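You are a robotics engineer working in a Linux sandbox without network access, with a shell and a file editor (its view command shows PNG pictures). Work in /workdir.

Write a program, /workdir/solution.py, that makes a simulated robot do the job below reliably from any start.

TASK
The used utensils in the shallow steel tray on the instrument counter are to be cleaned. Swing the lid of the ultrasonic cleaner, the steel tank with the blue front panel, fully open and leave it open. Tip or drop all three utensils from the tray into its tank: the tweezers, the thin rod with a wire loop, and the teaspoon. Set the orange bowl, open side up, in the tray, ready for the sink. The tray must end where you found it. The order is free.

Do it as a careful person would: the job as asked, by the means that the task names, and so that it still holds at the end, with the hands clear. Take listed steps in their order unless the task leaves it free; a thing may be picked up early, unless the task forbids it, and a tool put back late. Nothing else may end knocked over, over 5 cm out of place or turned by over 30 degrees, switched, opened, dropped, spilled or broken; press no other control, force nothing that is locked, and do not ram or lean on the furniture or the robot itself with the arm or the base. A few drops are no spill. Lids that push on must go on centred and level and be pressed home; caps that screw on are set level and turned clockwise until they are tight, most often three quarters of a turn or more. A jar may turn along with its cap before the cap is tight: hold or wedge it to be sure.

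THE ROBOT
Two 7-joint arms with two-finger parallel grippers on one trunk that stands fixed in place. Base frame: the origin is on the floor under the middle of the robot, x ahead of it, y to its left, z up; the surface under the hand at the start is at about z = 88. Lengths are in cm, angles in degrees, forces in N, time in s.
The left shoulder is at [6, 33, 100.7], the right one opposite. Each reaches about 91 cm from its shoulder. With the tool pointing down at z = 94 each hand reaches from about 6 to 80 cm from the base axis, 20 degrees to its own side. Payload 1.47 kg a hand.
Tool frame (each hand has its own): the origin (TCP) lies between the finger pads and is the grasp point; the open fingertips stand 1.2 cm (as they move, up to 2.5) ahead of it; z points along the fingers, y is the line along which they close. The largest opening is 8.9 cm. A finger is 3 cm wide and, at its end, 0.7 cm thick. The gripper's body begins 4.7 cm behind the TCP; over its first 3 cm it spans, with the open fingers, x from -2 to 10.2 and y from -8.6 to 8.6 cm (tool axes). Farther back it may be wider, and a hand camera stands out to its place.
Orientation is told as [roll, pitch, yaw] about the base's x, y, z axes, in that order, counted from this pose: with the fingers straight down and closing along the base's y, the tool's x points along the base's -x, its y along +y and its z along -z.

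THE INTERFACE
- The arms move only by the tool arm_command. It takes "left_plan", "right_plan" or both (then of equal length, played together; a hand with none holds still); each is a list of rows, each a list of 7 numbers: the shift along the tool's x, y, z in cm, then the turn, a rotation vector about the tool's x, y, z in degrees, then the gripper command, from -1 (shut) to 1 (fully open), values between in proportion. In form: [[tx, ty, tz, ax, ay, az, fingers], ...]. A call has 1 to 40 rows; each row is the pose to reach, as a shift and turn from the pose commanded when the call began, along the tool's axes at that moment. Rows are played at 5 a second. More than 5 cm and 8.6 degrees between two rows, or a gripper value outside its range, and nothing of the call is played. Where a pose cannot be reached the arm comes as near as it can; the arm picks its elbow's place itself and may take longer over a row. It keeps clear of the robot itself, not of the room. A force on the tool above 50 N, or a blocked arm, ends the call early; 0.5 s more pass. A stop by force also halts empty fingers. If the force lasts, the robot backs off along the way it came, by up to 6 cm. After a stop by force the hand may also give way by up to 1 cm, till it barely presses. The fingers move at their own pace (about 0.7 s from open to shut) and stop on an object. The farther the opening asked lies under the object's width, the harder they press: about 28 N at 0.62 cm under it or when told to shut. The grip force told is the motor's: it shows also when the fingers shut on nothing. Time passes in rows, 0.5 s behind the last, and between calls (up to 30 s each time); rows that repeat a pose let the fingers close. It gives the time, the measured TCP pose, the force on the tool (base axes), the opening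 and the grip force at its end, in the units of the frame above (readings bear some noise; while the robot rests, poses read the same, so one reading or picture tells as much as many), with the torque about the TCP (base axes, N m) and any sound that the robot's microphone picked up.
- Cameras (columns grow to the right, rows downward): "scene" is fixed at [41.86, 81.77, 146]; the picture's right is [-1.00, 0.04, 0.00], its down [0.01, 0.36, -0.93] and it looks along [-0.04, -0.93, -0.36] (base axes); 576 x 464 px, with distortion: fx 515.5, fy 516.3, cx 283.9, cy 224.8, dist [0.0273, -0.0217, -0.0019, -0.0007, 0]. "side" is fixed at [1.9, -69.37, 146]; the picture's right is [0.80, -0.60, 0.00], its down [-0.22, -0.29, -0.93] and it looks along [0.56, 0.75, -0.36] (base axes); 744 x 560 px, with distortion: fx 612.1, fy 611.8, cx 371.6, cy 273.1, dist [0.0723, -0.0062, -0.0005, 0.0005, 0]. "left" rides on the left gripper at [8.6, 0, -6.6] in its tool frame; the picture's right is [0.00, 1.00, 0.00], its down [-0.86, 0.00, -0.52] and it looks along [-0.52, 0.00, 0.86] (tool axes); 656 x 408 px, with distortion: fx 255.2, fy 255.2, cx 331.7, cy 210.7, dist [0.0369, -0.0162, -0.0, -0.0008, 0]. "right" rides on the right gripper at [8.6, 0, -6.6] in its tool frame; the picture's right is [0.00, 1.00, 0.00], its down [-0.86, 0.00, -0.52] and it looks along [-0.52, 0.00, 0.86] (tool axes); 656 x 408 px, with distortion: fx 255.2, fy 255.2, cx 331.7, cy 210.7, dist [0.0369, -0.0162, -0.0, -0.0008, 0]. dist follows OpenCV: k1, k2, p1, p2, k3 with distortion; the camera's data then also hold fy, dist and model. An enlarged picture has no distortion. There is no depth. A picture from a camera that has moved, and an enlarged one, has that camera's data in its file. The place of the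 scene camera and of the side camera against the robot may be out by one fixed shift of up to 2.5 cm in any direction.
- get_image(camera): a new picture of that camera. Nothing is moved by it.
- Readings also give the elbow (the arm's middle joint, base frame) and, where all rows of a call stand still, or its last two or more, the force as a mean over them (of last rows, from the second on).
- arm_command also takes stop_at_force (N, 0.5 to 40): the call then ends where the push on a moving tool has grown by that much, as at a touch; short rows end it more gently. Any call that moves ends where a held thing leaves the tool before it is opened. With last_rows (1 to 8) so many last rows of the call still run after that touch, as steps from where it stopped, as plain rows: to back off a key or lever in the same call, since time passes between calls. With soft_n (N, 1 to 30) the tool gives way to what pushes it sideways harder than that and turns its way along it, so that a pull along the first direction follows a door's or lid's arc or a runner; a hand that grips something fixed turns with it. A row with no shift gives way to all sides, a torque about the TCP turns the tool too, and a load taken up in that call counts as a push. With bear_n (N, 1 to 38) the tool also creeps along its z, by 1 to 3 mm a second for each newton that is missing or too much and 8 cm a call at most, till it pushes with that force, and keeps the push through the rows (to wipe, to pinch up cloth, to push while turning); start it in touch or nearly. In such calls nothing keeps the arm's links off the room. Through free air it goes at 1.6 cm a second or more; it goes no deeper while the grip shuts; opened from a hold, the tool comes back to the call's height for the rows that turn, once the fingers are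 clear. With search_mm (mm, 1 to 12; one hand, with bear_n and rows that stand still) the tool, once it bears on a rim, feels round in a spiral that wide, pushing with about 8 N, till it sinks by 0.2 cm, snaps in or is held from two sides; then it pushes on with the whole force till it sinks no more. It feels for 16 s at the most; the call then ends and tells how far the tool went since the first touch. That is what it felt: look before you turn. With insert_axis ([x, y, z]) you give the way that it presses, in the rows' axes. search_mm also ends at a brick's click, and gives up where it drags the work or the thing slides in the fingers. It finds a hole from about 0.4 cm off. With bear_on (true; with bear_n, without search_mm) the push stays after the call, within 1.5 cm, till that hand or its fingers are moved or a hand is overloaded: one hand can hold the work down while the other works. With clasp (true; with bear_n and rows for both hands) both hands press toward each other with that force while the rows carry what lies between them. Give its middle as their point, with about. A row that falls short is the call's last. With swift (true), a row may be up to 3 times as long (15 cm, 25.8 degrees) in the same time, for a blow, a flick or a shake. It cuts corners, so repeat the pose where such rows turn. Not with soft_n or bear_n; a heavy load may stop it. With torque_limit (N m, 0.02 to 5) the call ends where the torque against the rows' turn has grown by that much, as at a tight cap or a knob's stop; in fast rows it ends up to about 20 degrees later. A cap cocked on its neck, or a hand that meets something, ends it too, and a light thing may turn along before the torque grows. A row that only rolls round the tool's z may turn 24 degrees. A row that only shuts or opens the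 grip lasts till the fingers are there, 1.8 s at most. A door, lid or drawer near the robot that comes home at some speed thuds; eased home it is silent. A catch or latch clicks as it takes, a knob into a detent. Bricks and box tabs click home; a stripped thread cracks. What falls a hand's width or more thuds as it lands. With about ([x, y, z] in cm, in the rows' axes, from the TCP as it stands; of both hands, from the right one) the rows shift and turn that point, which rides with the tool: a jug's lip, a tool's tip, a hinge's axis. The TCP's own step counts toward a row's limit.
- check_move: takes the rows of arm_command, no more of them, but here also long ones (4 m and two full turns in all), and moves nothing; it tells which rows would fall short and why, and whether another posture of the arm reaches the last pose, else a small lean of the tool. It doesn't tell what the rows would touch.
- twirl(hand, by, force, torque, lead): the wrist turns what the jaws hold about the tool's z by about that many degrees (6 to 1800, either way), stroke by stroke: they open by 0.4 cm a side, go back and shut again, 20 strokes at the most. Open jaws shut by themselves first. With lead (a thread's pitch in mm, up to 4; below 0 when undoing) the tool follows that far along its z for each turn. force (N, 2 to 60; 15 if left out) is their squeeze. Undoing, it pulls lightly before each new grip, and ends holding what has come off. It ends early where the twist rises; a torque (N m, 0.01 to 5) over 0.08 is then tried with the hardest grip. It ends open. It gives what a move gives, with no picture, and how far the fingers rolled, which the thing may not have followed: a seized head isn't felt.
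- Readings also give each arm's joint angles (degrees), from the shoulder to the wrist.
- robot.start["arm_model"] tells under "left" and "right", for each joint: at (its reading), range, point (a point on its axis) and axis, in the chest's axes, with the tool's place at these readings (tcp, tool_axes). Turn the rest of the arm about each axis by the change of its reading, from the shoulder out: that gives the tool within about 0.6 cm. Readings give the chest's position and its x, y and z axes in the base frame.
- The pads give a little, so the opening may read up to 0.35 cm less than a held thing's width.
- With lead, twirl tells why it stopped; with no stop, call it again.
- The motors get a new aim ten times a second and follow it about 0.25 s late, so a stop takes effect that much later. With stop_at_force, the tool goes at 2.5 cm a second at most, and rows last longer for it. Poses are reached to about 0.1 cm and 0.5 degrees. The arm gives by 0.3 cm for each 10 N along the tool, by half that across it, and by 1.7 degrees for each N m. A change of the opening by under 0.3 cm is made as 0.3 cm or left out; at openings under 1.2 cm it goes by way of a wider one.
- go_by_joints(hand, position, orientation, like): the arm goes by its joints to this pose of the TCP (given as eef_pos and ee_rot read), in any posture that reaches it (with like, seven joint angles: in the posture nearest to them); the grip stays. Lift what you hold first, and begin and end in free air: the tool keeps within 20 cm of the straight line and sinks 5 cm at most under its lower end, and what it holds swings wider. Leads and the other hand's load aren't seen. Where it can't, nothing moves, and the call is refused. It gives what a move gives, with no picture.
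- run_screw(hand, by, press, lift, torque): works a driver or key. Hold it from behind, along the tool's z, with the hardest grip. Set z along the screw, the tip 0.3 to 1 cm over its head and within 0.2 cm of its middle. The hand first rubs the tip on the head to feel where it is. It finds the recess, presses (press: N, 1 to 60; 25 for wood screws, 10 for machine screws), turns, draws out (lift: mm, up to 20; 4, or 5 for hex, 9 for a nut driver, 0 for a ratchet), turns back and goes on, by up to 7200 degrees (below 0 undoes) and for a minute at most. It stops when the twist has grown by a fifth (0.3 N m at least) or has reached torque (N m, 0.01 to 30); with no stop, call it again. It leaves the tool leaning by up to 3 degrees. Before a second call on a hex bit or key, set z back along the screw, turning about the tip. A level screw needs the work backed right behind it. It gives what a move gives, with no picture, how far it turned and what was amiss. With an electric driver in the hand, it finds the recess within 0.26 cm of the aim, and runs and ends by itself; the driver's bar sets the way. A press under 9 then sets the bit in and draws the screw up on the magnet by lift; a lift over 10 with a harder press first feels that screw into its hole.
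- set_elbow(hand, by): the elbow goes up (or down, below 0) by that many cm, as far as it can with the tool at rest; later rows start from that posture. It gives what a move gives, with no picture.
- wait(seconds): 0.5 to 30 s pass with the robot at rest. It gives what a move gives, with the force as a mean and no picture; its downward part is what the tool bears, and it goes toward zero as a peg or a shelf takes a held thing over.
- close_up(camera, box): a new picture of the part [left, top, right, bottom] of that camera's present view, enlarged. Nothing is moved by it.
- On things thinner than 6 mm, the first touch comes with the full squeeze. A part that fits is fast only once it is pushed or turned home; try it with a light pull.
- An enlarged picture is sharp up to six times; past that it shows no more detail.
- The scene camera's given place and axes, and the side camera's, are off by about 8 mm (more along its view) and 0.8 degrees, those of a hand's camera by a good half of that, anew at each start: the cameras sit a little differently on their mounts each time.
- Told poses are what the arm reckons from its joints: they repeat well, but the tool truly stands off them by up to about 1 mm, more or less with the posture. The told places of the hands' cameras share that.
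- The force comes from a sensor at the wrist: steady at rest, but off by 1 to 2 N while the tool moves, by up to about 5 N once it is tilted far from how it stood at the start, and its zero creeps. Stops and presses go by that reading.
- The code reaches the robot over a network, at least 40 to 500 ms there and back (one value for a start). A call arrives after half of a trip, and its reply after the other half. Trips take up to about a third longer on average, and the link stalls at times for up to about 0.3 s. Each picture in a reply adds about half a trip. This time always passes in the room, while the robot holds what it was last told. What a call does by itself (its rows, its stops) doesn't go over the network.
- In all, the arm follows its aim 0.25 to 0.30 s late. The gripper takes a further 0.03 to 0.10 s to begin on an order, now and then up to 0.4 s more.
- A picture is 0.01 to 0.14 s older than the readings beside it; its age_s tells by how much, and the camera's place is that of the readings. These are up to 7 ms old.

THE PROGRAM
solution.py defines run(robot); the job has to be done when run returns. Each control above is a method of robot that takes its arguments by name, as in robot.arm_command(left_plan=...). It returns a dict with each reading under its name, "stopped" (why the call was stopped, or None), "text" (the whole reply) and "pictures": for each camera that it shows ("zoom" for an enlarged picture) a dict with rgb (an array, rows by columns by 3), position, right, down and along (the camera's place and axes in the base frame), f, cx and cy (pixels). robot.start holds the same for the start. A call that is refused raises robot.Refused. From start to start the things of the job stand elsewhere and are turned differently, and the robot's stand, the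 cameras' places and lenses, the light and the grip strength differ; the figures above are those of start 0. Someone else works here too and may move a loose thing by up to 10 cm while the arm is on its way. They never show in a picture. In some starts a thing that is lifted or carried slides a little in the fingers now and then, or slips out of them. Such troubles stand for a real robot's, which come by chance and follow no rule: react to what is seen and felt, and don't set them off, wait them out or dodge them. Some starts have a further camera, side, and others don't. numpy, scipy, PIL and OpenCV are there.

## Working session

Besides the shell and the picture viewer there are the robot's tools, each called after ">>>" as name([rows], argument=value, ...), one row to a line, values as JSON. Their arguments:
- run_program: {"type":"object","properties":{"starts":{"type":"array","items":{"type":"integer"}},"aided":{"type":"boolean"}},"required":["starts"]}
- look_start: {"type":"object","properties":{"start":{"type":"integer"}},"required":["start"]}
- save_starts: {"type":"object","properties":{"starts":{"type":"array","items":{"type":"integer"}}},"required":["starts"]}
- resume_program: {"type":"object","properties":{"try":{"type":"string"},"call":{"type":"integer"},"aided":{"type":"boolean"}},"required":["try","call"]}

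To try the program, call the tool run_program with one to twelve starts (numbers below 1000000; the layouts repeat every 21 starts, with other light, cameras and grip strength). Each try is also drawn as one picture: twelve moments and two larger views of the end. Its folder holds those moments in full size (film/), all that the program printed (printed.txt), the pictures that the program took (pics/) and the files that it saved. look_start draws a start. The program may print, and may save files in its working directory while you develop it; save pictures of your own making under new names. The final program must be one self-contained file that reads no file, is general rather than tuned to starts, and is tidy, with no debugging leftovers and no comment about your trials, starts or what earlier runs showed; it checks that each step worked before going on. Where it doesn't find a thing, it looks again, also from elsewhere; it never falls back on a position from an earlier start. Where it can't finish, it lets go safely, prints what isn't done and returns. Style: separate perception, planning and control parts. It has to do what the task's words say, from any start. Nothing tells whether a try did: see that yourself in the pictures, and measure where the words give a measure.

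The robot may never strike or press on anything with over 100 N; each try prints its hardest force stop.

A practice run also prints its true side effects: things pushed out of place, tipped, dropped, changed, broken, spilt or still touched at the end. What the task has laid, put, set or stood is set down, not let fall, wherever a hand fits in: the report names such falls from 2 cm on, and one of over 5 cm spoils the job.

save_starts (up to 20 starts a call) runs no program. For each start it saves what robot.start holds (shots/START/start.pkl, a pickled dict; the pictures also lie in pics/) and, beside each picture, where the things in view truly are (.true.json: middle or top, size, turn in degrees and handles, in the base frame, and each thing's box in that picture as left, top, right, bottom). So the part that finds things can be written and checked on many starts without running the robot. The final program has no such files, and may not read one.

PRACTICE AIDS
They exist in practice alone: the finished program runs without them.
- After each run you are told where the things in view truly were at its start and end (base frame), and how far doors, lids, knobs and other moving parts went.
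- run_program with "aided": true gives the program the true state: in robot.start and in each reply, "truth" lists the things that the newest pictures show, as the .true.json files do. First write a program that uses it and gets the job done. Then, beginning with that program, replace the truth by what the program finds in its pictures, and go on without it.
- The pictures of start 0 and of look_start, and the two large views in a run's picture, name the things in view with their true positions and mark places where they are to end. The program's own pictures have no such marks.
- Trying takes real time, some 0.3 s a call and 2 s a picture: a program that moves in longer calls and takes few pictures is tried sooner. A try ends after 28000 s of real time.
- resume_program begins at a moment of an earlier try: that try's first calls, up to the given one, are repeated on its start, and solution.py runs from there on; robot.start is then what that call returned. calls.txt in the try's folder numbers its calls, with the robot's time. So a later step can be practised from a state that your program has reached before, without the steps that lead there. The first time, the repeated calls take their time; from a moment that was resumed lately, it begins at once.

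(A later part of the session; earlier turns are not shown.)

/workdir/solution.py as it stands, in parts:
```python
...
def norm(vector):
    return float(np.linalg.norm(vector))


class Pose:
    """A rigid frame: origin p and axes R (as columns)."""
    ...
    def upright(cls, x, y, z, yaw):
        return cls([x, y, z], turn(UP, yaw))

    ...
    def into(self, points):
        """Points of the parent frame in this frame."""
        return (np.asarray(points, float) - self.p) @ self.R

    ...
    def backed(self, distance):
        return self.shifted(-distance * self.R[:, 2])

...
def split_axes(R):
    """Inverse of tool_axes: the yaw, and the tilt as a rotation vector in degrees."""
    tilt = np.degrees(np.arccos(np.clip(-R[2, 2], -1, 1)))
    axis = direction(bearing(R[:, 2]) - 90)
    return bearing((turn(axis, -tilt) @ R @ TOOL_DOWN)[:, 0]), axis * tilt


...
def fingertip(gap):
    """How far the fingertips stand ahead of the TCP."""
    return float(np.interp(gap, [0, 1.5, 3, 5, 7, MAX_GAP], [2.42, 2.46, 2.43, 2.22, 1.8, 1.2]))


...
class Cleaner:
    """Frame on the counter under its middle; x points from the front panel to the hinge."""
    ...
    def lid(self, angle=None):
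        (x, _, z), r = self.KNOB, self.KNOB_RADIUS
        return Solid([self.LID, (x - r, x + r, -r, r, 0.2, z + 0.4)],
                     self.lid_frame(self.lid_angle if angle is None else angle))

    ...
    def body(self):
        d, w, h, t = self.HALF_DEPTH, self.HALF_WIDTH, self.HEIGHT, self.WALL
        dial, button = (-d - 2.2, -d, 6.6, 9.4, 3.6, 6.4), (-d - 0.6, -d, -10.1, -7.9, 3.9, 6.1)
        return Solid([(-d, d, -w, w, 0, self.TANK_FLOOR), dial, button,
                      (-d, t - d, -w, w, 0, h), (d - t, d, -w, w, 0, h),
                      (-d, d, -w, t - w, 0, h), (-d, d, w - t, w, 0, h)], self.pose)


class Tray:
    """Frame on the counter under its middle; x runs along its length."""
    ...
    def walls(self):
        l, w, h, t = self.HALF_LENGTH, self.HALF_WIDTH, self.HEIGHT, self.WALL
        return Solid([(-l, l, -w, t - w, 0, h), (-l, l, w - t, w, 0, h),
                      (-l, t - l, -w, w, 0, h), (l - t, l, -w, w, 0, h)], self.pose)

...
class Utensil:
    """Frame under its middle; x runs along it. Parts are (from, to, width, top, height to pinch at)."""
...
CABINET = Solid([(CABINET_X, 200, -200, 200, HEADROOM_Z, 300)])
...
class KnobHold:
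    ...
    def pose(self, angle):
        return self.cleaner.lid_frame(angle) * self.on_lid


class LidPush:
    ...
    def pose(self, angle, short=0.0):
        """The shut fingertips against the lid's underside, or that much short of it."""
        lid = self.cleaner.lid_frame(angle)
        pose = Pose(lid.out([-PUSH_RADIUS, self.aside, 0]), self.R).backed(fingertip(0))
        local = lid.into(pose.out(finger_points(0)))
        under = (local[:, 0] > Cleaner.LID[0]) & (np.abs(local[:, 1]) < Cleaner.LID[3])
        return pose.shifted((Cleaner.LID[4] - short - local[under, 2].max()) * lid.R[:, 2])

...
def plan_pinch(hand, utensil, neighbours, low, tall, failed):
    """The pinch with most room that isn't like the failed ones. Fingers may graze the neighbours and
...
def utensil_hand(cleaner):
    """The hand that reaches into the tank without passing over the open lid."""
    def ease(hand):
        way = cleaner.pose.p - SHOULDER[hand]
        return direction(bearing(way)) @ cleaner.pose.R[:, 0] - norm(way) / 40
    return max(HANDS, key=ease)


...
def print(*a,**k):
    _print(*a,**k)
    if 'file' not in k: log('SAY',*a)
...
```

>>> run_program(starts=[0,1,2,24,46,5,48,28,52,53], aided=true)

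```text
start 0: the program ran to its end; ended at 296 s after 144 calls; force stops 0; side effects: none; picture: runs/027_start0/film.png
truly, at the start (base frame, cm): ultrasonic cleaner lid middle [57.9, -5.0, 106.5], turned to -0.0 degrees (shut 0.0, open 100.0); used tweezers middle [36.5, -5.0, 88.8], turned 93.0 degrees; ultrasonic cleaner middle [58.0, -5.0, 97.0], turned -90.0 degrees; used extractor middle [31.5, -5.0, 88.7], turned 93.0 degrees; teaspoon middle [29.5, -5.0, 89.1], turned 90.0 degrees; orange mask bowl middle [38.6, 15.1, 90.6], turned -147.0 degrees; used instrument tray middle [34.0, -5.0, 89.2], turned 90.0 degrees; ultrasonic cleaner minutes dial middle [48.7, 3.0, 93.0], turned to 0.0 degrees (shut 0.0, open 120.0); ultrasonic cleaner start button middle [49.6, -14.0, 93.0], slid to -0.0 (shut 0.0, open 0.2)
truly, at the end (base frame, cm): ultrasonic cleaner lid middle [68.0, -5.0, 115.1], turned to 100.0 degrees (shut 0.0, open 100.0); used tweezers middle [60.3, -5.3, 97.8], turned 50.0 degrees; ultrasonic cleaner middle [58.0, -5.0, 97.0], turned -90.0 degrees; used extractor middle [60.1, -5.2, 98.5], turned 107.0 degrees; teaspoon middle [61.7, -4.6, 98.1], turned 109.0 degrees; orange mask bowl middle [33.8, -1.1, 91.0], turned -149.0 degrees; used instrument tray middle [33.9, -0.9, 89.2], turned 90.0 degrees; tweezers pouch middle [41.0, 39.0, 88.5], turned -90.0 degrees; tap spout middle [70.7, -59.0, 113.0], turned to 0.0 degrees (shut 0.0, open 60.0); ultrasonic cleaner start button middle [49.6, -14.0, 93.0], slid to -0.0 (shut 0.0, open 0.2); disinfectant spray trigger middle [76.1, 37.0, 106.0], turned to -0.0 degrees (shut 0.0, open 20.0)
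truly, parts that move: ultrasonic cleaner lid turns from 0 (shut) to 100 (open) degrees: -0 at the start, -0 to 100 on the way, 100 at the end; ultrasonic cleaner minutes dial turns from 0 (shut) to 120 (open) degrees: 0 at the start, 0 to 0 on the way, 0 at the end; ultrasonic cleaner start button slides from 0 (shut) to 2 (open) mm: -0 at the start, -0 to -0 on the way, -0 at the end; pouch sealer seconds dial turns from 0 (shut) to 120 (open) degrees: 0 at the start, 0 to 0 on the way, 0 at the end; disinfectant spray trigger turns from 0 (shut) to 20 (open) degrees: -0 at the start, -0 to -0 on the way, -0 at the end; tap spout turns from 0 (shut) to 60 (open) degrees: 0 at the start, 0 to 0 on the way, 0 at the end; instrument counter tray door turns from 0 (shut) to 100 (open) degrees: 0 at the start, 0 to 0 on the way, 0 at the end; instrument counter pouch top drawer slides from 0 (shut) to 368 (open) mm: 0 at the start, 0 to 0 on the way, 0 at the end
A step failed: a finger came down on something beside the tweezers.
Done.

start 1: the program ran to its end; ended at 285 s after 135 calls; force stops 0; side effects: none; picture: runs/027_start1/film.png
truly, at the start (base frame, cm): ultrasonic cleaner lid middle [61.7, -8.7, 106.5], turned to -0.0 degrees (shut 0.0, open 100.0); used tweezers middle [41.5, -5.0, 88.8], turned 93.0 degrees; ultrasonic cleaner middle [61.8, -8.7, 97.0], turned -97.0 degrees; used extractor middle [36.5, -5.0, 88.7], turned 93.0 degrees; teaspoon middle [34.5, -5.0, 89.1], turned 90.0 degrees; orange mask bowl middle [35.1, 15.5, 90.6], turned 47.0 degrees; used instrument tray middle [39.0, -5.0, 89.2], turned 90.0 degrees; ultrasonic cleaner start button middle [52.4, -16.7, 93.0], slid to -0.0 (shut 0.0, open 0.2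); ultrasonic cleaner minutes dial middle [53.4, 0.3, 93.0], turned to 0.0 degrees (shut 0.0, open 120.0)
truly, at the end (base frame, cm): ultrasonic cleaner lid middle [71.7, -9.8, 115.1], turned to 100.0 degrees (shut 0.0, open 100.0); used tweezers middle [64.1, -8.5, 97.8], turned 37.0 degrees; ultrasonic cleaner middle [61.8, -8.7, 97.0], turned -97.0 degrees; used extractor middle [58.8, -8.7, 97.7], turned 72.0 degrees; teaspoon middle [65.6, -8.3, 98.1], turned 102.0 degrees; orange mask bowl middle [39.0, -4.7, 91.0], turned 37.0 degrees; used instrument tray middle [39.0, -4.6, 89.2], turned 90.0 degrees; tweezers pouch middle [46.0, 39.0, 88.5], turned -90.0 degrees; extractor pouch middle [46.0, 50.0, 88.5], turned -86.0 degrees; pouch sealer seconds dial middle [54.5, 57.3, 93.8], turned to 0.0 degrees (shut 0.0, open 120.0); ultrasonic cleaner start button middle [52.4, -16.7, 93.0], slid to -0.0 (shut 0.0, open 0.2)
truly, parts that move: ultrasonic cleaner lid turns from 0 (shut) to 100 (open) degrees: -0 at the start, -0 to 100 on the way, 100 at the end; ultrasonic cleaner start button slides from 0 (shut) to 2 (open) mm: -0 at the start, -0 to -0 on the way, -0 at the end; ultrasonic cleaner minutes dial turns from 0 (shut) to 120 (open) degrees: 0 at the start, 0 to 0 on the way, 0 at the end; pouch sealer seconds dial turns from 0 (shut) to 120 (open) degrees: 0 at the start, 0 to 0 on the way, 0 at the end; disinfectant spray trigger turns from 0 (shut) to 20 (open) degrees: -0 at the start, -0 to -0 on the way, -0 at the end; instrument counter tray door turns from 0 (shut) to 100 (open) degrees: 0 at the start, 0 to 0 on the way, 0 at the end
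A step failed: dev bowl.
Done.

start 2: the program ran to its end; ended at 291 s after 135 calls; force stops 0; side effects: none; picture: runs/027_start2/film.png
truly, at the start (base frame, cm): ultrasonic cleaner lid middle [57.6, -2.3, 106.5], turned to -0.0 degrees (shut 0.0, open 100.0); used tweezers middle [36.5, -5.0, 88.8], turned 93.0 degrees; ultrasonic cleaner middle [57.7, -2.3, 97.0], turned -82.0 degrees; used extractor middle [31.5, -5.0, 88.7], turned 93.0 degrees; teaspoon middle [29.5, -5.0, 89.1], turned 90.0 degrees; orange mask bowl middle [32.8, 16.6, 90.6], turned -11.0 degrees; used instrument tray middle [34.0, -5.0, 89.2], turned 90.0 degrees; ultrasonic cleaner minutes dial middle [47.4, 4.4, 93.0], turned to 0.0 degrees (shut 0.0, open 120.0); ultrasonic cleaner start button middle [50.6, -12.3, 93.0], slid to -0.0 (shut 0.0, open 0.2)
truly, at the end (base frame, cm): ultrasonic cleaner lid middle [67.6, -1.0, 115.1], turned to 100.0 degrees (shut 0.0, open 100.0); used tweezers middle [57.7, -1.7, 97.8], turned 96.0 degrees; ultrasonic cleaner middle [57.7, -2.3, 97.0], turned -82.0 degrees; used extractor middle [56.8, -3.2, 97.7], turned 94.0 degrees; teaspoon middle [57.8, -3.9, 98.6], turned 90.0 degrees; orange mask bowl middle [34.0, -5.4, 91.0], turned -13.0 degrees; used instrument tray middle [34.0, -5.0, 89.2], turned 90.0 degrees; tweezers pouch middle [41.0, 39.0, 88.5], turned -90.0 degrees; pouch sealer seconds dial middle [49.5, 57.3, 93.8], turned to 0.0 degrees (shut 0.0, open 120.0); extractor pouch middle [41.0, 50.0, 88.5], turned -86.0 degrees; tap spout middle [70.7, -59.0, 113.0], turned to 0.0 degrees (shut 0.0, open 60.0); ultrasonic cleaner start button middle [50.6, -12.3, 93.0], slid to -0.0 (shut 0.0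, open 0.2)
truly, parts that move: ultrasonic cleaner lid turns from 0 (shut) to 100 (open) degrees: -0 at the start, -0 to 100 on the way, 100 at the end; ultrasonic cleaner minutes dial turns from 0 (shut) to 120 (open) degrees: 0 at the start, 0 to 0 on the way, 0 at the end; ultrasonic cleaner start button slides from 0 (shut) to 2 (open) mm: -0 at the start, -0 to -0 on the way, -0 at the end; pouch sealer seconds dial turns from 0 (shut) to 120 (open) degrees: 0 at the start, 0 to 0 on the way, 0 at the end; disinfectant spray trigger turns from 0 (shut) to 20 (open) degrees: -0 at the start, -0 to -0 on the way, -0 at the end; tap spout turns from 0 (shut) to 60 (open) degrees: 0 at the start, 0 to 0 on the way, 0 at the end; instrument counter tray door turns from 0 (shut) to 100 (open) degrees: 0 at the start, 0 to 0 on the way, 0 at the end; instrument counter pouch top drawer slides from 0 (shut) to 368 (open) mm: 0 at the start, 0 to 0 on the way, 0 at the end
A step failed: dev knob.
Done.

start 24: the program ran to its end; ended at 321 s after 143 calls; force stops 0; side effects: none; picture: runs/027_start24/film.png
truly, at the start (base frame, cm): ultrasonic cleaner lid middle [58.2, -0.1, 106.5], turned to -0.0 degrees (shut 0.0, open 100.0); used tweezers middle [36.5, -5.0, 88.8], turned 93.0 degrees; ultrasonic cleaner middle [58.2, -0.3, 97.0], turned -161.0 degrees; used extractor middle [31.5, -5.0, 88.7], turned 93.0 degrees; teaspoon middle [29.5, -5.0, 89.1], turned 90.0 degrees; orange mask bowl middle [40.7, 24.7, 90.6], turned -164.0 degrees; used instrument tray middle [34.0, -5.0, 89.2], turned 90.0 degrees; ultrasonic cleaner start button middle [46.9, 4.7, 93.0], slid to -0.0 (shut 0.0, open 0.2)
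truly, at the end (base frame, cm): ultrasonic cleaner lid middle [61.5, -9.7, 115.1], turned to 100.0 degrees (shut 0.0, open 100.0); used tweezers middle [58.6, -0.3, 97.8], turned -160.0 degrees; ultrasonic cleaner middle [58.2, -0.3, 97.0], turned -161.0 degrees; used extractor middle [58.5, -0.5, 98.5], turned -156.0 degrees; teaspoon middle [57.7, 2.2, 98.1], turned -175.0 degrees; orange mask bowl middle [33.7, -5.0, 91.0], turned -170.0 degrees; used instrument tray middle [33.9, -5.0, 89.2], turned 90.0 degrees; tweezers pouch middle [41.0, 39.0, 88.5], turned -90.0 degrees; pouch sealer seconds dial middle [49.5, 57.3, 93.8], turned to 0.0 degrees (shut 0.0, open 120.0); extractor pouch middle [41.0, 50.0, 88.5], turned -86.0 degrees; tap spout middle [70.7, -59.0, 113.0], turned to 0.0 degrees (shut 0.0, open 60.0); disinfectant spray trigger middle [76.1, 37.0, 106.0], turned to -0.0 degrees (shut 0.0, open 20.0)
truly, parts that move: ultrasonic cleaner lid turns from 0 (shut) to 100 (open) degrees: -0 at the start, -0 to 100 on the way, 100 at the end; ultrasonic cleaner start button slides from 0 (shut) to 2 (open) mm: -0 at the start, -0 to -0 on the way, -0 at the end; ultrasonic cleaner minutes dial turns from 0 (shut) to 120 (open) degrees: 0 at the start, 0 to 0 on the way, 0 at the end; tap spout turns from 0 (shut) to 60 (open) degrees: 0 at the start, 0 to 0 on the way, 0 at the end; pouch sealer seconds dial turns from 0 (shut) to 120 (open) degrees: 0 at the start, 0 to 0 on the way, 0 at the end; disinfectant spray trigger turns from 0 (shut) to 20 (open) degrees: -0 at the start, -0 to -0 on the way, -0 at the end; instrument counter tray door turns from 0 (shut) to 100 (open) degrees: 0 at the start, 0 to 0 on the way, 0 at the end; instrument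 counter pouch top drawer slides from 0 (shut) to 368 (open) mm: 0 at the start, 0 to 0 on the way, 0 at the end
A step failed: dev layback.
Done.

start 46: the program ran to its end; ended at 296 s after 151 calls; force stops 0; side effects: none; picture: runs/027_start46/film.png
truly, at the start (base frame, cm): ultrasonic cleaner lid middle [54.3, -7.4, 106.5], turned to -0.0 degrees (shut 0.0, open 100.0); used tweezers middle [36.5, 0.0, 88.8], turned 93.0 degrees; ultrasonic cleaner middle [54.4, -7.5, 97.0], turned -103.0 degrees; used extractor middle [31.5, 0.0, 88.7], turned 93.0 degrees; teaspoon middle [29.5, 0.0, 89.1], turned 90.0 degrees; orange mask bowl middle [40.2, 22.2, 90.6], turned 53.0 degrees; used instrument tray middle [34.0, 0.0, 89.2], turned 90.0 degrees; ultrasonic cleaner start button middle [44.2, -14.3, 93.0], slid to -0.0 (shut 0.0, open 0.2); ultrasonic cleaner minutes dial middle [47.2, 2.5, 93.0], turned to 0.0 degrees (shut 0.0, open 120.0)
truly, at the end (base frame, cm): ultrasonic cleaner lid middle [64.1, -9.8, 115.1], turned to 100.0 degrees (shut 0.0, open 100.0); used tweezers middle [51.4, -6.1, 97.8], turned 57.0 degrees; ultrasonic cleaner middle [54.4, -7.5, 97.0], turned -103.0 degrees; used extractor middle [53.7, -7.0, 97.7], turned 74.0 degrees; teaspoon middle [59.1, -8.3, 98.2], turned 70.0 degrees; orange mask bowl middle [33.9, -0.7, 91.0], turned 51.0 degrees; used instrument tray middle [34.0, 0.0, 89.2], turned 90.0 degrees; tweezers pouch middle [41.0, 44.0, 88.5], turned -90.0 degrees; tap spout middle [70.7, -54.0, 113.0], turned to 0.0 degrees (shut 0.0, open 60.0); ultrasonic cleaner start button middle [44.1, -14.3, 93.0], slid to -0.0 (shut 0.0, open 0.2); extractor pouch middle [41.0, 55.0,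 88.5], turned -86.0 degrees; pouch sealer seconds dial middle [49.5, 62.3, 93.8], turned to 0.0 degrees (shut 0.0, open 120.0); measuring jug middle [64.6, 25.6, 95.5], turned -170.0 degrees
truly, parts that move: ultrasonic cleaner lid turns from 0 (shut) to 100 (open) degrees: -0 at the start, -0 to 100 on the way, 100 at the end; ultrasonic cleaner start button slides from 0 (shut) to 2 (open) mm: -0 at the start, -0 to -0 on the way, -0 at the end; ultrasonic cleaner minutes dial turns from 0 (shut) to 120 (open) degrees: 0 at the start, 0 to 0 on the way, 0 at the end; tap spout turns from 0 (shut) to 60 (open) degrees: 0 at the start, 0 to 0 on the way, 0 at the end; pouch sealer seconds dial turns from 0 (shut) to 120 (open) degrees: 0 at the start, 0 to 0 on the way, 0 at the end; disinfectant spray trigger turns from 0 (shut) to 20 (open) degrees: -0 at the start, -0 to -0 on the way, -0 at the end; instrument counter tray door turns from 0 (shut) to 100 (open) degrees: 0 at the start, 0 to 0 on the way, 0 at the end; instrument counter pouch top drawer slides from 0 (shut) to 368 (open) mm: 0 at the start, 0 to 0 on the way, 0 at the end
A step failed: the held thing slipped out of the fingers.
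A step failed: dev bowl.
Done.

start 5: the program ran to its end; ended at 324 s after 141 calls; force stops 0; side effects: none; picture: runs/027_start5/film.png
truly, at the start (base frame, cm): ultrasonic cleaner lid middle [58.8, -2.5, 106.5], turned to -0.0 degrees (shut 0.0, open 100.0); used tweezers middle [36.5, -5.0, 88.8], turned 93.0 degrees; ultrasonic cleaner middle [58.8, -2.6, 97.0], turned -176.0 degrees; used extractor middle [31.5, -5.0, 88.7], turned 93.0 degrees; teaspoon middle [29.5, -5.0, 89.1], turned 90.0 degrees; orange mask bowl middle [37.2, 20.3, 90.6], turned -113.0 degrees; used instrument tray middle [34.0, -5.0, 89.2], turned 90.0 degrees; ultrasonic cleaner start button middle [49.3, 5.2, 93.0], slid to -0.0 (shut 0.0, open 0.2)
truly, at the end (base frame, cm): ultrasonic cleaner lid middle [59.5, -12.5, 115.1], turned to 100.0 degrees (shut 0.0, open 100.0); used tweezers middle [59.3, -3.9, 97.8], turned -178.0 degrees; ultrasonic cleaner middle [58.8, -2.6, 97.0], turned -176.0 degrees; used extractor middle [59.4, -2.4, 97.7], turned 179.0 degrees; teaspoon middle [59.0, -0.2, 98.1], turned 174.0 degrees; orange mask bowl middle [33.9, -5.0, 91.0], turned -115.0 degrees; used instrument tray middle [34.0, -5.0, 89.2], turned 90.0 degrees; tweezers pouch middle [41.0, 39.0, 88.5], turned -90.0 degrees; extractor pouch middle [41.0, 50.0, 88.5], turned -86.0 degrees; tap spout middle [70.7, -59.0, 113.0], turned to 0.0 degrees (shut 0.0, open 60.0)
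truly, parts that move: ultrasonic cleaner lid turns from 0 (shut) to 100 (open) degrees: -0 at the start, -0 to 100 on the way, 100 at the end; ultrasonic cleaner start button slides from 0 (shut) to 2 (open) mm: -0 at the start, -0 to -0 on the way, -0 at the end; tap spout turns from 0 (shut) to 60 (open) degrees: 0 at the start, 0 to 0 on the way, 0 at the end; pouch sealer seconds dial turns from 0 (shut) to 120 (open) degrees: 0 at the start, 0 to 0 on the way, 0 at the end; disinfectant spray trigger turns from 0 (shut) to 20 (open) degrees: -0 at the start, -0 to -0 on the way, -0 at the end; ultrasonic cleaner minutes dial turns from 0 (shut) to 120 (open) degrees: 0 at the start, 0 to 0 on the way, 0 at the end; instrument counter pouch top drawer slides from 0 (shut) to 368 (open) mm: 0 at the start, 0 to 0 on the way, 0 at the end
A step failed: dev push.
Done.

start 48: the program ran to its end; ended at 393 s after 166 calls; force stops 0; side effects: none; picture: runs/027_start48/film.png
truly, at the start (base frame, cm): ultrasonic cleaner lid middle [57.3, -4.4, 106.5], turned to -0.0 degrees (shut 0.0, open 100.0); used tweezers middle [41.5, -5.0, 88.8], turned 93.0 degrees; ultrasonic cleaner middle [57.4, -4.4, 97.0], turned -93.0 degrees; used extractor middle [36.5, -5.0, 88.7], turned 93.0 degrees; teaspoon middle [34.5, -5.0, 89.1], turned 90.0 degrees; orange mask bowl middle [40.9, 22.1, 90.6], turned 116.0 degrees; used instrument tray middle [39.0, -5.0, 89.2], turned 90.0 degrees; ultrasonic cleaner start button middle [48.6, -13.0, 93.0], slid to -0.0 (shut 0.0, open 0.2); ultrasonic cleaner minutes dial middle [48.5, 4.1, 93.0], turned to 0.0 degrees (shut 0.0, open 120.0)
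truly, at the end (base frame, cm): ultrasonic cleaner lid middle [67.3, -4.9, 115.1], turned to 100.0 degrees (shut 0.0, open 100.0); used tweezers middle [59.1, -3.9, 97.9], turned 48.0 degrees; ultrasonic cleaner middle [57.4, -4.4, 97.0], turned -93.0 degrees; used extractor middle [61.2, -6.8, 97.7], turned 63.0 degrees; teaspoon middle [55.4, -4.7, 98.1], turned 92.0 degrees; orange mask bowl middle [39.4, -1.3, 91.0], turned 115.0 degrees; used instrument tray middle [39.3, -0.9, 89.2], turned 100.0 degrees; tweezers pouch middle [46.0, 39.0, 88.5], turned -90.0 degrees; extractor pouch middle [46.0, 50.0, 88.5], turned -86.0 degrees; ultrasonic cleaner start button middle [48.6, -13.0, 93.0], slid to -0.0 (shut 0.0, open 0.2)
truly, parts that move: ultrasonic cleaner lid turns from 0 (shut) to 100 (open) degrees: -0 at the start, -0 to 100 on the way, 100 at the end; ultrasonic cleaner start button slides from 0 (shut) to 2 (open) mm: -0 at the start, -0 to -0 on the way, -0 at the end; ultrasonic cleaner minutes dial turns from 0 (shut) to 120 (open) degrees: 0 at the start, 0 to 0 on the way, 0 at the end; pouch sealer seconds dial turns from 0 (shut) to 120 (open) degrees: 0 at the start, 0 to 0 on the way, 0 at the end; instrument counter tray door turns from 0 (shut) to 100 (open) degrees: 0 at the start, 0 to 0 on the way, 0 at the end; instrument counter pouch top drawer slides from 0 (shut) to 368 (open) mm: 0 at the start, 0 to 0 on the way, 0 at the end; disinfectant spray trigger turns from 0 (shut) to 20 (open) degrees: -0 at the start, -0 to -0 on the way, -0 at the end; instrument counter pouch second drawer slides from 0 (shut) to 368 (open) mm: 0 at the start, 0 to 0 on the way, 0 at the end
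A step failed: the held thing slipped out of the fingers.
A step failed: the held thing slipped out of the fingers.
Done.

start 28: the program ran to its end; ended at 271 s after 135 calls; force stops 0; side effects: none; picture: runs/027_start28/film.png
truly, at the start (base frame, cm): ultrasonic cleaner lid middle [51.6, -8.3, 106.5], turned to -0.0 degrees (shut 0.0, open 100.0); used tweezers middle [36.5, -5.0, 88.8], turned 93.0 degrees; ultrasonic cleaner middle [51.7, -8.3, 97.0], turned -91.0 degrees; used extractor middle [31.5, -5.0, 88.7], turned 93.0 degrees; teaspoon middle [29.5, -5.0, 89.1], turned 90.0 degrees; orange mask bowl middle [32.7, 20.6, 90.6], turned -151.0 degrees; used instrument tray middle [34.0, -5.0, 89.2], turned 90.0 degrees; ultrasonic cleaner minutes dial middle [42.5, -0.2, 93.0], turned to 0.0 degrees (shut 0.0, open 120.0); ultrasonic cleaner start button middle [43.2, -17.2, 93.0], slid to -0.0 (shut 0.0, open 0.2)
truly, at the end (base frame, cm): ultrasonic cleaner lid middle [61.7, -8.4, 115.1], turned to 100.0 degrees (shut 0.0, open 100.0); used tweezers middle [51.1, -8.1, 97.8], turned 100.0 degrees; ultrasonic cleaner middle [51.7, -8.3, 97.0], turned -91.0 degrees; used extractor middle [48.0, -7.8, 97.7], turned 87.0 degrees; teaspoon middle [51.1, -8.5, 98.2], turned 71.0 degrees; orange mask bowl middle [33.7, -5.1, 91.0], turned -153.0 degrees; used instrument tray middle [34.0, -5.0, 89.2], turned 90.0 degrees; tweezers pouch middle [41.0, 39.0, 88.5], turned -90.0 degrees; ultrasonic cleaner start button middle [43.2, -17.2, 93.0], slid to -0.0 (shut 0.0, open 0.2); pouch sealer seconds dial middle [49.5, 57.3, 93.8], turned to 0.0 degrees (shut 0.0, open 120.0); extractor pouch middle [41.0, 50.0, 88.5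], turned -86.0 degrees; tap spout middle [70.7, -59.0, 113.0], turned to 0.0 degrees (shut 0.0, open 60.0); disinfectant spray trigger middle [76.1, 37.0, 106.0], turned to -0.0 degrees (shut 0.0, open 20.0)
truly, parts that move: ultrasonic cleaner lid turns from 0 (shut) to 100 (open) degrees: -0 at the start, -0 to 100 on the way, 100 at the end; ultrasonic cleaner minutes dial turns from 0 (shut) to 120 (open) degrees: 0 at the start, 0 to 0 on the way, 0 at the end; ultrasonic cleaner start button slides from 0 (shut) to 2 (open) mm: -0 at the start, -0 to -0 on the way, -0 at the end; pouch sealer seconds dial turns from 0 (shut) to 120 (open) degrees: 0 at the start, 0 to 0 on the way, 0 at the end; disinfectant spray trigger turns from 0 (shut) to 20 (open) degrees: -0 at the start, -0 to -0 on the way, -0 at the end; tap spout turns from 0 (shut) to 60 (open) degrees: 0 at the start, 0 to 0 on the way, 0 at the end; instrument counter tray door turns from 0 (shut) to 100 (open) degrees: 0 at the start, 0 to 0 on the way, 0 at the end; instrument counter pouch top drawer slides from 0 (shut) to 368 (open) mm: 0 at the start, 0 to 0 on the way, 0 at the end
A step failed: dev bowl.
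Done.

start 52: the program ran to its end; ended at 269 s after 135 calls; force stops 0; side effects: none; picture: runs/027_start52/film.png
truly, at the start (base frame, cm): ultrasonic cleaner lid middle [55.7, -2.4, 106.5], turned to -0.0 degrees (shut 0.0, open 100.0); used tweezers middle [36.5, 0.0, 88.8], turned 93.0 degrees; ultrasonic cleaner middle [55.8, -2.4, 97.0], turned -91.0 degrees; used extractor middle [31.5, 0.0, 88.7], turned 93.0 degrees; teaspoon middle [29.5, 0.0, 89.1], turned 90.0 degrees; orange mask bowl middle [37.0, 25.5, 90.6], turned 51.0 degrees; used instrument tray middle [34.0, 0.0, 89.2], turned 90.0 degrees; ultrasonic cleaner minutes dial middle [46.7, 5.8, 93.0], turned to 0.0 degrees (shut 0.0, open 120.0)
truly, at the end (base frame, cm): ultrasonic cleaner lid middle [65.7, -2.6, 115.1], turned to 100.0 degrees (shut 0.0, open 100.0); used tweezers middle [57.2, -2.2, 97.8], turned 58.0 degrees; ultrasonic cleaner middle [55.8, -2.4, 97.0], turned -91.0 degrees; used extractor middle [57.3, -4.2, 98.4], turned 118.0 degrees; teaspoon middle [57.7, -2.4, 98.1], turned 115.0 degrees; orange mask bowl middle [33.9, -0.5, 91.0], turned 53.0 degrees; used instrument tray middle [34.0, -0.2, 89.2], turned 90.0 degrees; tweezers pouch middle [41.0, 44.0, 88.5], turned -90.0 degrees; tap spout middle [70.7, -54.0, 113.0], turned to 0.0 degrees (shut 0.0, open 60.0); extractor pouch middle [41.0, 55.0, 88.5], turned -86.0 degrees; pouch sealer seconds dial middle [49.5, 62.3, 93.8], turned to 0.0 degrees (shut 0.0, open 120.0); ultrasonic cleaner start button middle [47.2, -11.2, 93.0], slid to -0.0 (shut 0.0, open 0.2); measuring jug middle [64.6, 25.6, 95.5], turned -170.0 degrees
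truly, parts that move: ultrasonic cleaner lid turns from 0 (shut) to 100 (open) degrees: -0 at the start, -0 to 100 on the way, 100 at the end; ultrasonic cleaner minutes dial turns from 0 (shut) to 120 (open) degrees: 0 at the start, 0 to 0 on the way, 0 at the end; ultrasonic cleaner start button slides from 0 (shut) to 2 (open) mm: -0 at the start, -0 to -0 on the way, -0 at the end; pouch sealer seconds dial turns from 0 (shut) to 120 (open) degrees: 0 at the start, 0 to 0 on the way, 0 at the end; disinfectant spray trigger turns from 0 (shut) to 20 (open) degrees: -0 at the start, -0 to -0 on the way, -0 at the end; tap spout turns from 0 (shut) to 60 (open) degrees: 0 at the start, 0 to 0 on the way, 0 at the end; instrument counter tray door turns from 0 (shut) to 100 (open) degrees: 0 at the start, 0 to 0 on the way, 0 at the end; instrument counter pouch top drawer slides from 0 (shut) to 368 (open) mm: 0 at the start, 0 to 0 on the way, 0 at the end
A step failed: dev bowl.
Done.

start 53: the program ran to its end; ended at 370 s after 182 calls; force stops 0; side effects: none; picture: runs/027_start53/film.png
truly, at the start (base frame, cm): ultrasonic cleaner lid middle [62.3, -16.1, 106.5], turned to -0.0 degrees (shut 0.0, open 100.0); used tweezers middle [41.5, -10.0, 88.8], turned 93.0 degrees; ultrasonic cleaner middle [62.4, -16.2, 97.0], turned -102.0 degrees; used extractor middle [36.5, -10.0, 88.7], turned 93.0 degrees; teaspoon middle [34.5, -10.0, 89.1], turned 90.0 degrees; orange mask bowl middle [36.6, 19.4, 90.6], turned 106.0 degrees; used instrument tray middle [39.0, -10.0, 89.2], turned 90.0 degrees
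truly, at the end (base frame, cm): ultrasonic cleaner lid middle [72.1, -18.3, 115.1], turned to 100.0 degrees (shut 0.0, open 100.0); used tweezers middle [62.8, -15.5, 97.8], turned 57.0 degrees; ultrasonic cleaner middle [62.4, -16.2, 97.0], turned -102.0 degrees; used extractor middle [63.2, -14.2, 98.5], turned 125.0 degrees; teaspoon middle [62.5, -16.0, 98.7], turned -103.0 degrees; orange mask bowl middle [38.9, -10.3, 91.0], turned 99.0 degrees; used instrument tray middle [39.0, -10.0, 89.2], turned 90.0 degrees; ultrasonic cleaner start button middle [52.3, -23.2, 93.0], slid to -0.0 (shut 0.0, open 0.2); tweezers pouch middle [46.0, 34.0, 88.5], turned -90.0 degrees; pouch sealer seconds dial middle [54.5, 52.3, 93.8], turned to 0.0 degrees (shut 0.0, open 120.0); extractor pouch middle [46.0, 45.0, 88.5], turned -86.0 degrees
truly, parts that move: ultrasonic cleaner lid turns from 0 (shut) to 100 (open) degrees: -0 at the start, -0 to 100 on the way, 100 at the end; ultrasonic cleaner minutes dial turns from 0 (shut) to 120 (open) degrees: 0 at the start, 0 to 0 on the way, 0 at the end; ultrasonic cleaner start button slides from 0 (shut) to 2 (open) mm: -0 at the start, -0 to -0 on the way, -0 at the end; pouch sealer seconds dial turns from 0 (shut) to 120 (open) degrees: 0 at the start, 0 to 0 on the way, 0 at the end; disinfectant spray trigger turns from 0 (shut) to 20 (open) degrees: -0 at the start, -0 to -0 on the way, -0 at the end; instrument counter tray door turns from 0 (shut) to 100 (open) degrees: 0 at the start, 0 to 0 on the way, 0 at the end; instrument counter pouch top drawer slides from 0 (shut) to 368 (open) mm: 0 at the start, 0 to 0 on the way, 0 at the end; instrument counter pouch second drawer slides from 0 (shut) to 368 (open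) mm: 0 at the start, 0 to 0 on the way, 0 at the end
A step failed: dev push.
A step failed: the fingers missed the teaspoon.
A step failed: the held thing slipped out of the fingers.
Done.
```

```bash
cd /workdir; cp final_v1.py solution.py; echo == 0; grep -n -B16 -A3 'SAY A step failed: a finger' runs/027_start0/log.txt | cut -c1-230; echo == 53; grep -n -B20 -A8 'SAY A step failed: the fingers missed' runs/027_start53/log.txt | cut -c1-230
```

```text
== 0
49-SEE find_tank ('Cleaner', [57.92, -4.99, 88.0], -0.3) []
50-  #33 81.6 r 13 [33.97, -4.03, 106.03] [0, 0, -90] F [0.2, -0.2, 0.1] g 8.88 q [73, -17, -24, 117, -7, 78, -38] 
51-  #34 close_up right [236, 29, 439, 265]
52-SEE find_tray ('Tray', [34.0, -5.01, 88.0], 90.0) []
53-SEE find_utensils [('teaspoon', [29.47, -4.79, 88.4], 90.1), ('tweezers', [36.46, -4.86, 88.4], 92.6), ('rod', [31.46, -4.92, 88.4], 92.5)] []
54-  #35 91.6 r 2 [33.97, -4.04, 106.02] [0, 0, -90] F [0.1, -0.3, 0.0] g 1.95 q [73, -17, -24, 117, -7, 78, -38] 
55-  #36 92.9 r 3 [36.52, -7.68, 99.85] [0, 0, -87] F [-0.1, 0.2, 0.2] g 1.95 q [70, -17, -28, 127, -8, 68, -46] 
56-  #37 close_up right [323, 57, 383, 220]
57-SEE follow_utensil ('tweezers', [36.45, -4.7, 88.4], 92.8) []
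58-  #38 94.5 r 4 [36.55, -4.72, 95.31] [0, 0, -87] F [-0.2, 0.1, -0.1] g 1.95 q [71, -10, -27, 129, -6, 60, -45] 
59-  #39 95.6 l 0 [36.15, 38.0, 125.98] [0, 45, 180] F [0.1, 0.1, -0.3] T [-0.01, 0.0, -0.01] g 8.88 q [28, -64, -16, 130, -26, 69, 15] 
60-  #39 95.6 r 0 [36.54, -4.73, 95.33] [0, 0, -87] F [-0.1, -0.1, 0.2] T [0.01, -0.01, 0.0] g 1.95 q [71, -10, -27, 129, -6, 60, -45] 
61-  #40 98.2 r 9 [36.48, -4.66, 91.68] [0, 0, -87] F [0.3, 0.2, 0.6] g 1.95 q [71, -7, -27, 133, -4, 54, -47] stopped in row 9 (right hand): the force on the tool changed by as much as 
62-      truth used tweezers [35.2, -9.0, 88.8] 93.0 0 None
63-  #41 99.1 r 2 [36.47, -4.67, 91.68] [0, 0, -87] F [0.2, 0.2, 0.3] g 1.95 q [71, -7, -27, 133, -4, 54, -47] 
64-  #42 100.9 r 6 [36.37, -4.71, 97.74] [0, 0, -87] F [0.0, 0.0, -0.1] g 1.95 q [70, -12, -25, 126, -6, 64, -46] 
65:SAY A step failed: a finger came down on something beside the tweezers.
66-  #43 102.2 r 3 [33.99, -4.38, 105.89] [0, 0, -90] F [0.3, 0.0, -0.3] g 1.95 q [70, -17, -20, 118, -6, 78, -39] 
67-  #44 103.8 r 2 [34.0, -4.34, 105.95] [0, 0, -90] F [0.1, -0.1, 0.1] g 8.84 q [70, -16, -20, 118, -6, 78, -39] 
68-  #45 close_up right [235, 26, 440, 264]
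== 53
111-  #76 168.2 r 9 [39.08, -9.64, 105.93] [0, 0, -90] F [0.4, 0.0, -0.1] g 3.0 q [106, -30, -55, 116, -25, 84, -32] 
112-  #77 169.8 r 2 [39.06, -9.63, 105.94] [0, 0, -90] F [-0.2, -0.1, 0.1] g 8.87 q [106, -30, -55, 116, -25, 84, -32] 
113-  #78 close_up right [220, 30, 419, 262]
114-SEE find_tray ('Tray', [39.14, -10.17, 88.0], 90.0) []
115-SEE find_utensils [('teaspoon', [34.52, -9.85, 88.4], 89.5), ('rod', [36.54, -10.07, 88.4], 92.6)] []
116-  #79 176.0 r 2 [39.07, -9.64, 105.94] [0, 0, -90] F [-0.4, 0.1, -0.1] g 1.27 q [106, -30, -55, 116, -25, 84, -32] 
117-  #80 177.4 r 4 [39.43, -12.42, 99.35] [-26, 0, -90] F [-0.3, 1.0, -0.2] g 1.27 q [129, -28, -90, 107, -11, 93, -45] 
118-  #81 close_up right [285, 25, 359, 239]
119-SEE follow_utensil ('teaspoon', [34.57, -9.97, 88.4], 89.6) []
120-  #82 179.1 r 4 [37.73, -10.02, 95.24] [-26, 0, -91] F [0.1, 0.4, -0.3] g 1.27 q [132, -29, -92, 114, -11, 85, -42] 
121-  #83 180.1 l 0 [35.98, 38.0, 126.03] [0, 45, 180] F [-0.7, 0.2, 0.8] T [-0.03, 0.01, -0.02] g 8.87 q [33, -66, -16, 130, -31, 72, 18] 
122-  #83 180.1 r 0 [37.72, -10.02, 95.2] [-26, 0, -91] F [0.0, -0.1, -0.2] T [0.01, 0.02, 0.0] g 1.27 q [132, -29, -92, 114, -11, 85, -42] 
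123-  #84 182.6 r 9 [35.73, -9.93, 91.53] [-26, 0, -90] F [-0.1, 0.1, -0.1] g 1.27 q [131, -30, -93, 121, -12, 79, -42] 
124-  #85 184.0 r 9 [35.81, -9.88, 91.46] [-26, 0, -90] F [-0.3, -0.2, 0.1] g 1.23 q [132, -30, -93, 120, -12, 79, -42] stopped in row 4 (right hand): the force on the tool changed by as much as 
125-  #86 184.8 r 1 [35.71, -9.94, 91.58] [-26, 0, -90] F [-0.4, 0.2, -0.5] g 1.27 q [131, -30, -92, 121, -12, 79, -42] 
126-  #87 186.2 r 2 [35.89, -9.84, 91.85] [-26, 0, -91] F [1.0, -1.3, 7.1] g 0.0 q [131, -30, -92, 120, -12, 79, -42] 
127-      truth used extractor [37.7, -10.1, 88.7] 82.0 0 None
128-      truth teaspoon [34.5, -9.9, 89.1] 86.0 5 None
129-  #88 187.8 r 2 [35.88, -9.85, 91.88] [-26, 0, -91] F [-0.4, 0.0, -0.6] g 1.27 q [131, -30, -92, 120, -12, 79, -42] 
130-  #89 189.4 r 5 [38.39, -9.92, 96.89] [-26, 0, -90] F [-0.5, 0.0, -0.3] g 1.27 q [134, -29, -93, 110, -11, 88, -42] 
131:SAY A step failed: the fingers missed the teaspoon.
132-  #90 190.9 r 4 [39.1, -9.53, 106.03] [0, 0, -90] F [0.0, -0.2, -0.6] g 1.27 q [104, -29, -54, 116, -23, 83, -34] 
133-  #91 192.5 r 2 [39.13, -9.51, 106.04] [0, 0, -90] F [-0.2, -0.3, -0.1] g 8.83 q [104, -29, -54, 115, -23, 83, -34] 
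134-  #92 close_up right [223, 33, 419, 263]
135-SEE find_tray ('Tray', [39.14, -10.23, 88.0], 90.0) []
136-SEE find_utensils [('rod', [37.66, -10.06, 88.4], 82.2), ('teaspoon', [34.52, -9.91, 88.4], 86.0)] []
137-  #93 197.5 r 2 [39.13, -9.51, 106.04] [0, 0, -90] F [-0.1, 0.0, 0.0] g 1.6 q [104, -29, -54, 115, -23, 83, -34] 
138-  #94 198.8 r 3 [37.13, -13.84, 99.89] [0, 0, -98] F [0.1, 0.3, -0.1] g 1.6 q [95, -38, -51, 131, -29, 77, -24] 
139-  #95 close_up right [305, 20, 365, 218]
```

```bash
cd /workdir; for s in 1 46 28 52; do echo == $s; sed -n '/DEV bowl/,$p' runs/027_start$s/log.txt | grep -v '^  #' | cut -c1-160 | head -16; done
```

```text
== 1
DEV bowlwall
      truth orange mask bowl [34.9, 15.3, 94.4] 44.0 3 None
      truth orange mask bowl [37.7, 1.9, 93.9] 43.0 3 None
      truth orange mask bowl [37.6, 1.3, 92.7] 36.0 21 None
      truth orange mask bowl [37.0, 1.2, 92.1] 32.0 20 None
SAY A step failed: dev bowl.
SEE find_bowl ('Bowl', [36.84, 2.2, 89.54], 0.6, 20) []
SEE find_tray None []
SEE follow_bowl ('Bowl', [36.94, 2.32, 89.54], 0.6, 20) []
SEE follow_bowl ('Bowl', [36.91, 2.36, 89.54], 0.6, 20) []
      truth orange mask bowl [37.0, 1.7, 92.2] 36.0 22 None
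      truth used instrument tray [39.0, -4.6, 89.2] 90.0 0 None
      truth orange mask bowl [36.7, 2.5, 94.2] 37.0 2 None
      truth orange mask bowl [39.0, -4.8, 94.4] 37.0 2 None
      truth orange mask bowl [39.0, -4.8, 91.2] 37.0 2 None
      truth orange mask bowl [39.0, -4.7, 91.0] 37.0 0 None
== 46
DEV bowlearly
      truth orange mask bowl [40.0, 22.0, 94.3] 52.0 2 None
      truth orange mask bowl [36.8, 10.4, 94.3] 50.0 2 None
      truth orange mask bowl [36.3, 10.7, 93.0] 53.0 15 None
      truth orange mask bowl [36.3, 11.0, 92.9] 53.0 22 None
      truth orange mask bowl [36.2, 11.9, 92.3] 46.0 42 None
SAY A step failed: dev bowl.
SEE find_bowl ('Bowl', [36.23, 10.35, 89.61], 0.0, 36) []
SEE follow_bowl ('Bowl', [36.33, 10.15, 89.61], 0.0, 36) []
SEE follow_bowl ('Bowl', [36.44, 10.17, 89.61], 0.0, 36) []
      truth orange mask bowl [36.3, 11.8, 92.5] 44.0 40 None
      truth orange mask bowl [36.3, 9.8, 95.4] 51.0 3 None
      truth orange mask bowl [34.0, -0.7, 95.2] 52.0 3 None
      truth orange mask bowl [34.0, -0.6, 91.2] 52.0 3 None
      truth orange mask bowl [33.9, -0.7, 91.0] 51.0 0 None
SEE find_bowl ('Bowl', [33.93, -0.77, 88.4], 0.0, 0) []
== 28
DEV bowlwall
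      truth orange mask bowl [32.5, 20.4, 94.3] -152.0 2 None
      truth orange mask bowl [33.2, 3.4, 94.4] -152.0 2 None
      truth orange mask bowl [32.9, 3.3, 93.4] -152.0 5 None
      truth orange mask bowl [32.6, 2.3, 92.3] -157.0 25 None
SAY A step failed: dev bowl.
SEE find_bowl ('Bowl', [32.71, 3.32, 89.62], 0.0, 23) []
SEE find_tray None []
SEE follow_bowl ('Bowl', [32.61, 3.45, 89.62], 0.0, 23) []
SEE follow_bowl ('Bowl', [32.69, 3.48, 89.62], 0.0, 23) []
      truth orange mask bowl [32.5, 3.7, 94.8] -154.0 3 None
      truth orange mask bowl [33.8, -5.2, 94.7] -154.0 2 None
      truth orange mask bowl [33.8, -5.2, 91.1] -154.0 2 None
      truth orange mask bowl [33.7, -5.1, 91.0] -153.0 0 None
SEE find_bowl ('Bowl', [33.78, -5.1, 88.4], 0.0, 0) []
SEE find_tray ('Tray', [34.19, -4.78, 88.0], 90.0) []
== 52
DEV bowlearly
      truth orange mask bowl [37.0, 25.2, 94.3] 49.0 2 None
      truth orange mask bowl [35.5, 12.4, 94.4] 49.0 2 None
      truth orange mask bowl [34.8, 12.5, 92.5] 51.0 18 None
      truth orange mask bowl [34.7, 12.7, 92.1] 51.0 25 None
      truth orange mask bowl [34.7, 12.7, 92.0] 51.0 29 None
SAY A step failed: dev bowl.
SEE find_bowl ('Bowl', [34.86, 11.4, 89.5], 0.2, 28) []
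SEE follow_bowl ('Bowl', [34.98, 11.4, 89.5], 0.2, 28) []
SEE follow_bowl ('Bowl', [34.92, 11.34, 89.5], 0.2, 28) []
      truth orange mask bowl [34.8, 12.5, 92.2] 48.0 28 None
      truth orange mask bowl [34.8, 11.1, 94.7] 52.0 3 None
      truth used instrument tray [34.0, -0.2, 89.2] 90.0 0 None
      truth orange mask bowl [34.0, -0.5, 94.8] 52.0 3 None
      truth orange mask bowl [34.0, -0.5, 91.2] 52.0 3 None
      truth orange mask bowl [33.9, -0.5, 91.0] 53.0 0 None
```

```bash
cd /workdir; cat > /tmp/p1.py <<'EOF'
import sys;sys.path.insert(0,'/workdir')
from solution import *
rng=np.random.default_rng(0)
def desc(p):
    if p is None: return None
    l=p.utensil.pose.into(p.pose.backed(-fingertip(p.gap)).p)
    return f"{p.utensil.kind[:4]} s={p.score:5.2f} al={l[0]:4.1f} tilt={norm(split_axes(p.pose.R)[1]):3.0f} gap={p.gap:.2f} bite={p.bite:.2f}"
for tx,ty,cx,cy,ca in [(39,-10,62.4,-16.2,-12),(34,-5,58,-5,0),(34,0,54.4,-7.5,-13),(39,-5,57.4,-4.4,-3),(34,-5,51.7,-8.3,-1)]:
  for k in range(4):
    n=lambda s=0.07: rng.normal()*s
    tray=Tray(Pose.upright(tx+n(0.12),ty,88,90));c=Cleaner(Pose.upright(cx,cy,88,ca),100)
    U=[Utensil('rod',Pose.upright(tx-2.5+n(),ty+n(),88.4,92.6)),Utensil('teaspoon',Pose.upright(tx-4.5+n(),ty+0.15+n(),88.4,90+n(0.4)))]
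    h=utensil_hand(c)
    print(tx,ty,h,[desc(plan_pinch(h,u,[v for v in U if v is not u],[tray.walls()],[CABINET,c.body(),c.lid()],[])) for u in U], desc(plan_pinch(h,U[1],[],[tray.walls()],[CABINET,c.body(),c.lid()],[])))
EOF
python3 /tmp/p1.py
```

```text
39 -10 right ['rod s=-0.28 al=-2.5 tilt= 20 gap=1.25 bite=0.30', 'teas s=-0.16 al= 0.1 tilt= 20 gap=1.25 bite=0.44'] teas s=-0.11 al= 0.1 tilt= 26 gap=1.25 bite=0.28
39 -10 right ['rod s=-0.22 al=-2.5 tilt=  0 gap=1.25 bite=0.30', 'teas s=-0.41 al= 0.1 tilt= 26 gap=1.25 bite=0.28'] teas s=-0.15 al= 0.1 tilt= 26 gap=1.25 bite=0.28
39 -10 right ['rod s=-0.45 al=-2.5 tilt= 20 gap=1.25 bite=0.30', 'teas s= 0.05 al= 0.1 tilt=  6 gap=1.25 bite=0.83'] teas s= 0.05 al= 0.1 tilt=  6 gap=1.25 bite=0.83
39 -10 right ['rod s=-0.27 al=-2.5 tilt= 20 gap=1.25 bite=0.30', 'teas s=-0.07 al=-0.5 tilt= 12 gap=1.30 bite=0.35'] teas s=-0.05 al= 0.1 tilt= 20 gap=1.25 bite=0.44
34 -5 right ['rod s=-0.48 al=-2.5 tilt=  0 gap=1.25 bite=0.30', 'teas s=-0.30 al= 0.1 tilt= 26 gap=1.25 bite=0.28'] teas s=-0.12 al= 0.1 tilt= 26 gap=1.25 bite=0.28
34 -5 right ['rod s=-0.45 al=-2.5 tilt= 20 gap=1.25 bite=0.30', 'teas s=-0.02 al= 0.1 tilt= 12 gap=1.25 bite=0.66'] teas s= 0.03 al= 0.1 tilt= 12 gap=1.25 bite=0.66
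34 -5 right ['rod s=-0.30 al=-2.5 tilt= 20 gap=1.25 bite=0.30', 'teas s=-0.06 al= 0.1 tilt= 20 gap=1.25 bite=0.44'] teas s= 0.03 al= 0.1 tilt= 12 gap=1.25 bite=0.66
34 -5 right ['rod s=-0.46 al=-2.5 tilt= 20 gap=1.25 bite=0.30', 'teas s=-0.29 al= 0.1 tilt= 26 gap=1.25 bite=0.28'] teas s=-0.13 al= 0.1 tilt= 26 gap=1.25 bite=0.28
34 0 right ['rod s=-0.19 al=-2.5 tilt=  0 gap=1.25 bite=0.30', 'teas s=-0.43 al= 0.1 tilt= 26 gap=1.25 bite=0.28'] teas s=-0.18 al= 0.1 tilt= 26 gap=1.25 bite=0.28
34 0 right ['rod s=-0.27 al=-2.5 tilt= 20 gap=1.25 bite=0.30', 'teas s= 0.02 al= 0.1 tilt=  6 gap=1.25 bite=0.83'] teas s= 0.04 al= 0.1 tilt= 26 gap=1.25 bite=0.28
34 0 right ['rod s=-0.26 al=-2.5 tilt= 20 gap=1.25 bite=0.30', 'teas s=-0.15 al=-0.5 tilt= 12 gap=1.30 bite=0.35'] teas s=-0.07 al= 0.1 tilt= 20 gap=1.25 bite=0.44
34 0 right ['rod s=-0.04 al=-1.8 tilt=  0 gap=1.25 bite=0.30', 'teas s=-0.53 al= 0.1 tilt= 26 gap=1.25 bite=0.28'] teas s=-0.21 al= 0.1 tilt= 26 gap=1.25 bite=0.28
39 -5 right ['rod s=-0.30 al=-2.5 tilt= 20 gap=1.25 bite=0.30', 'teas s=-0.63 al= 0.1 tilt= 28 gap=1.60 bite=0.38'] teas s=-0.57 al= 0.1 tilt= 20 gap=2.20 bite=0.27
39 -5 right ['rod s=-0.13 al=-2.5 tilt=  0 gap=1.25 bite=0.30', 'teas s=-0.24 al= 0.1 tilt= 20 gap=1.25 bite=0.44'] teas s=-0.24 al= 0.1 tilt= 20 gap=1.25 bite=0.44
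39 -5 right ['rod s=-0.27 al=-2.5 tilt= 20 gap=1.25 bite=0.30', 'teas s= 0.04 al= 0.1 tilt=  6 gap=1.25 bite=0.83'] teas s= 0.06 al= 0.1 tilt=  6 gap=1.25 bite=0.83
39 -5 right ['rod s=-0.26 al=-2.5 tilt=  0 gap=1.25 bite=0.30', 'teas s=-0.15 al= 0.1 tilt= 20 gap=1.25 bite=0.44'] teas s=-0.15 al= 0.1 tilt= 20 gap=1.25 bite=0.44
34 -5 right ['rod s=-0.49 al=-2.5 tilt= 20 gap=1.25 bite=0.30', 'teas s=-0.46 al= 0.1 tilt= 20 gap=1.25 bite=0.44'] teas s=-0.46 al= 0.1 tilt= 20 gap=1.25 bite=0.44
34 -5 right ['rod s=-0.27 al=-2.5 tilt= 20 gap=1.25 bite=0.30', 'teas s=-0.32 al= 0.1 tilt= 20 gap=1.25 bite=0.44'] teas s=-0.32 al= 0.1 tilt= 20 gap=1.25 bite=0.44
34 -5 right ['rod s=-0.44 al=-2.5 tilt= 20 gap=1.25 bite=0.30', 'teas s= 0.07 al= 0.1 tilt=  6 gap=1.25 bite=0.83'] teas s= 0.07 al= 0.1 tilt=  6 gap=1.25 bite=0.83
34 -5 right ['rod s=-0.29 al=-2.5 tilt= 20 gap=1.25 bite=0.30', 'teas s=-0.29 al=-0.5 tilt= 12 gap=1.30 bite=0.35'] teas s=-0.29 al=-0.5 tilt= 12 gap=1.30 bite=0.35
```

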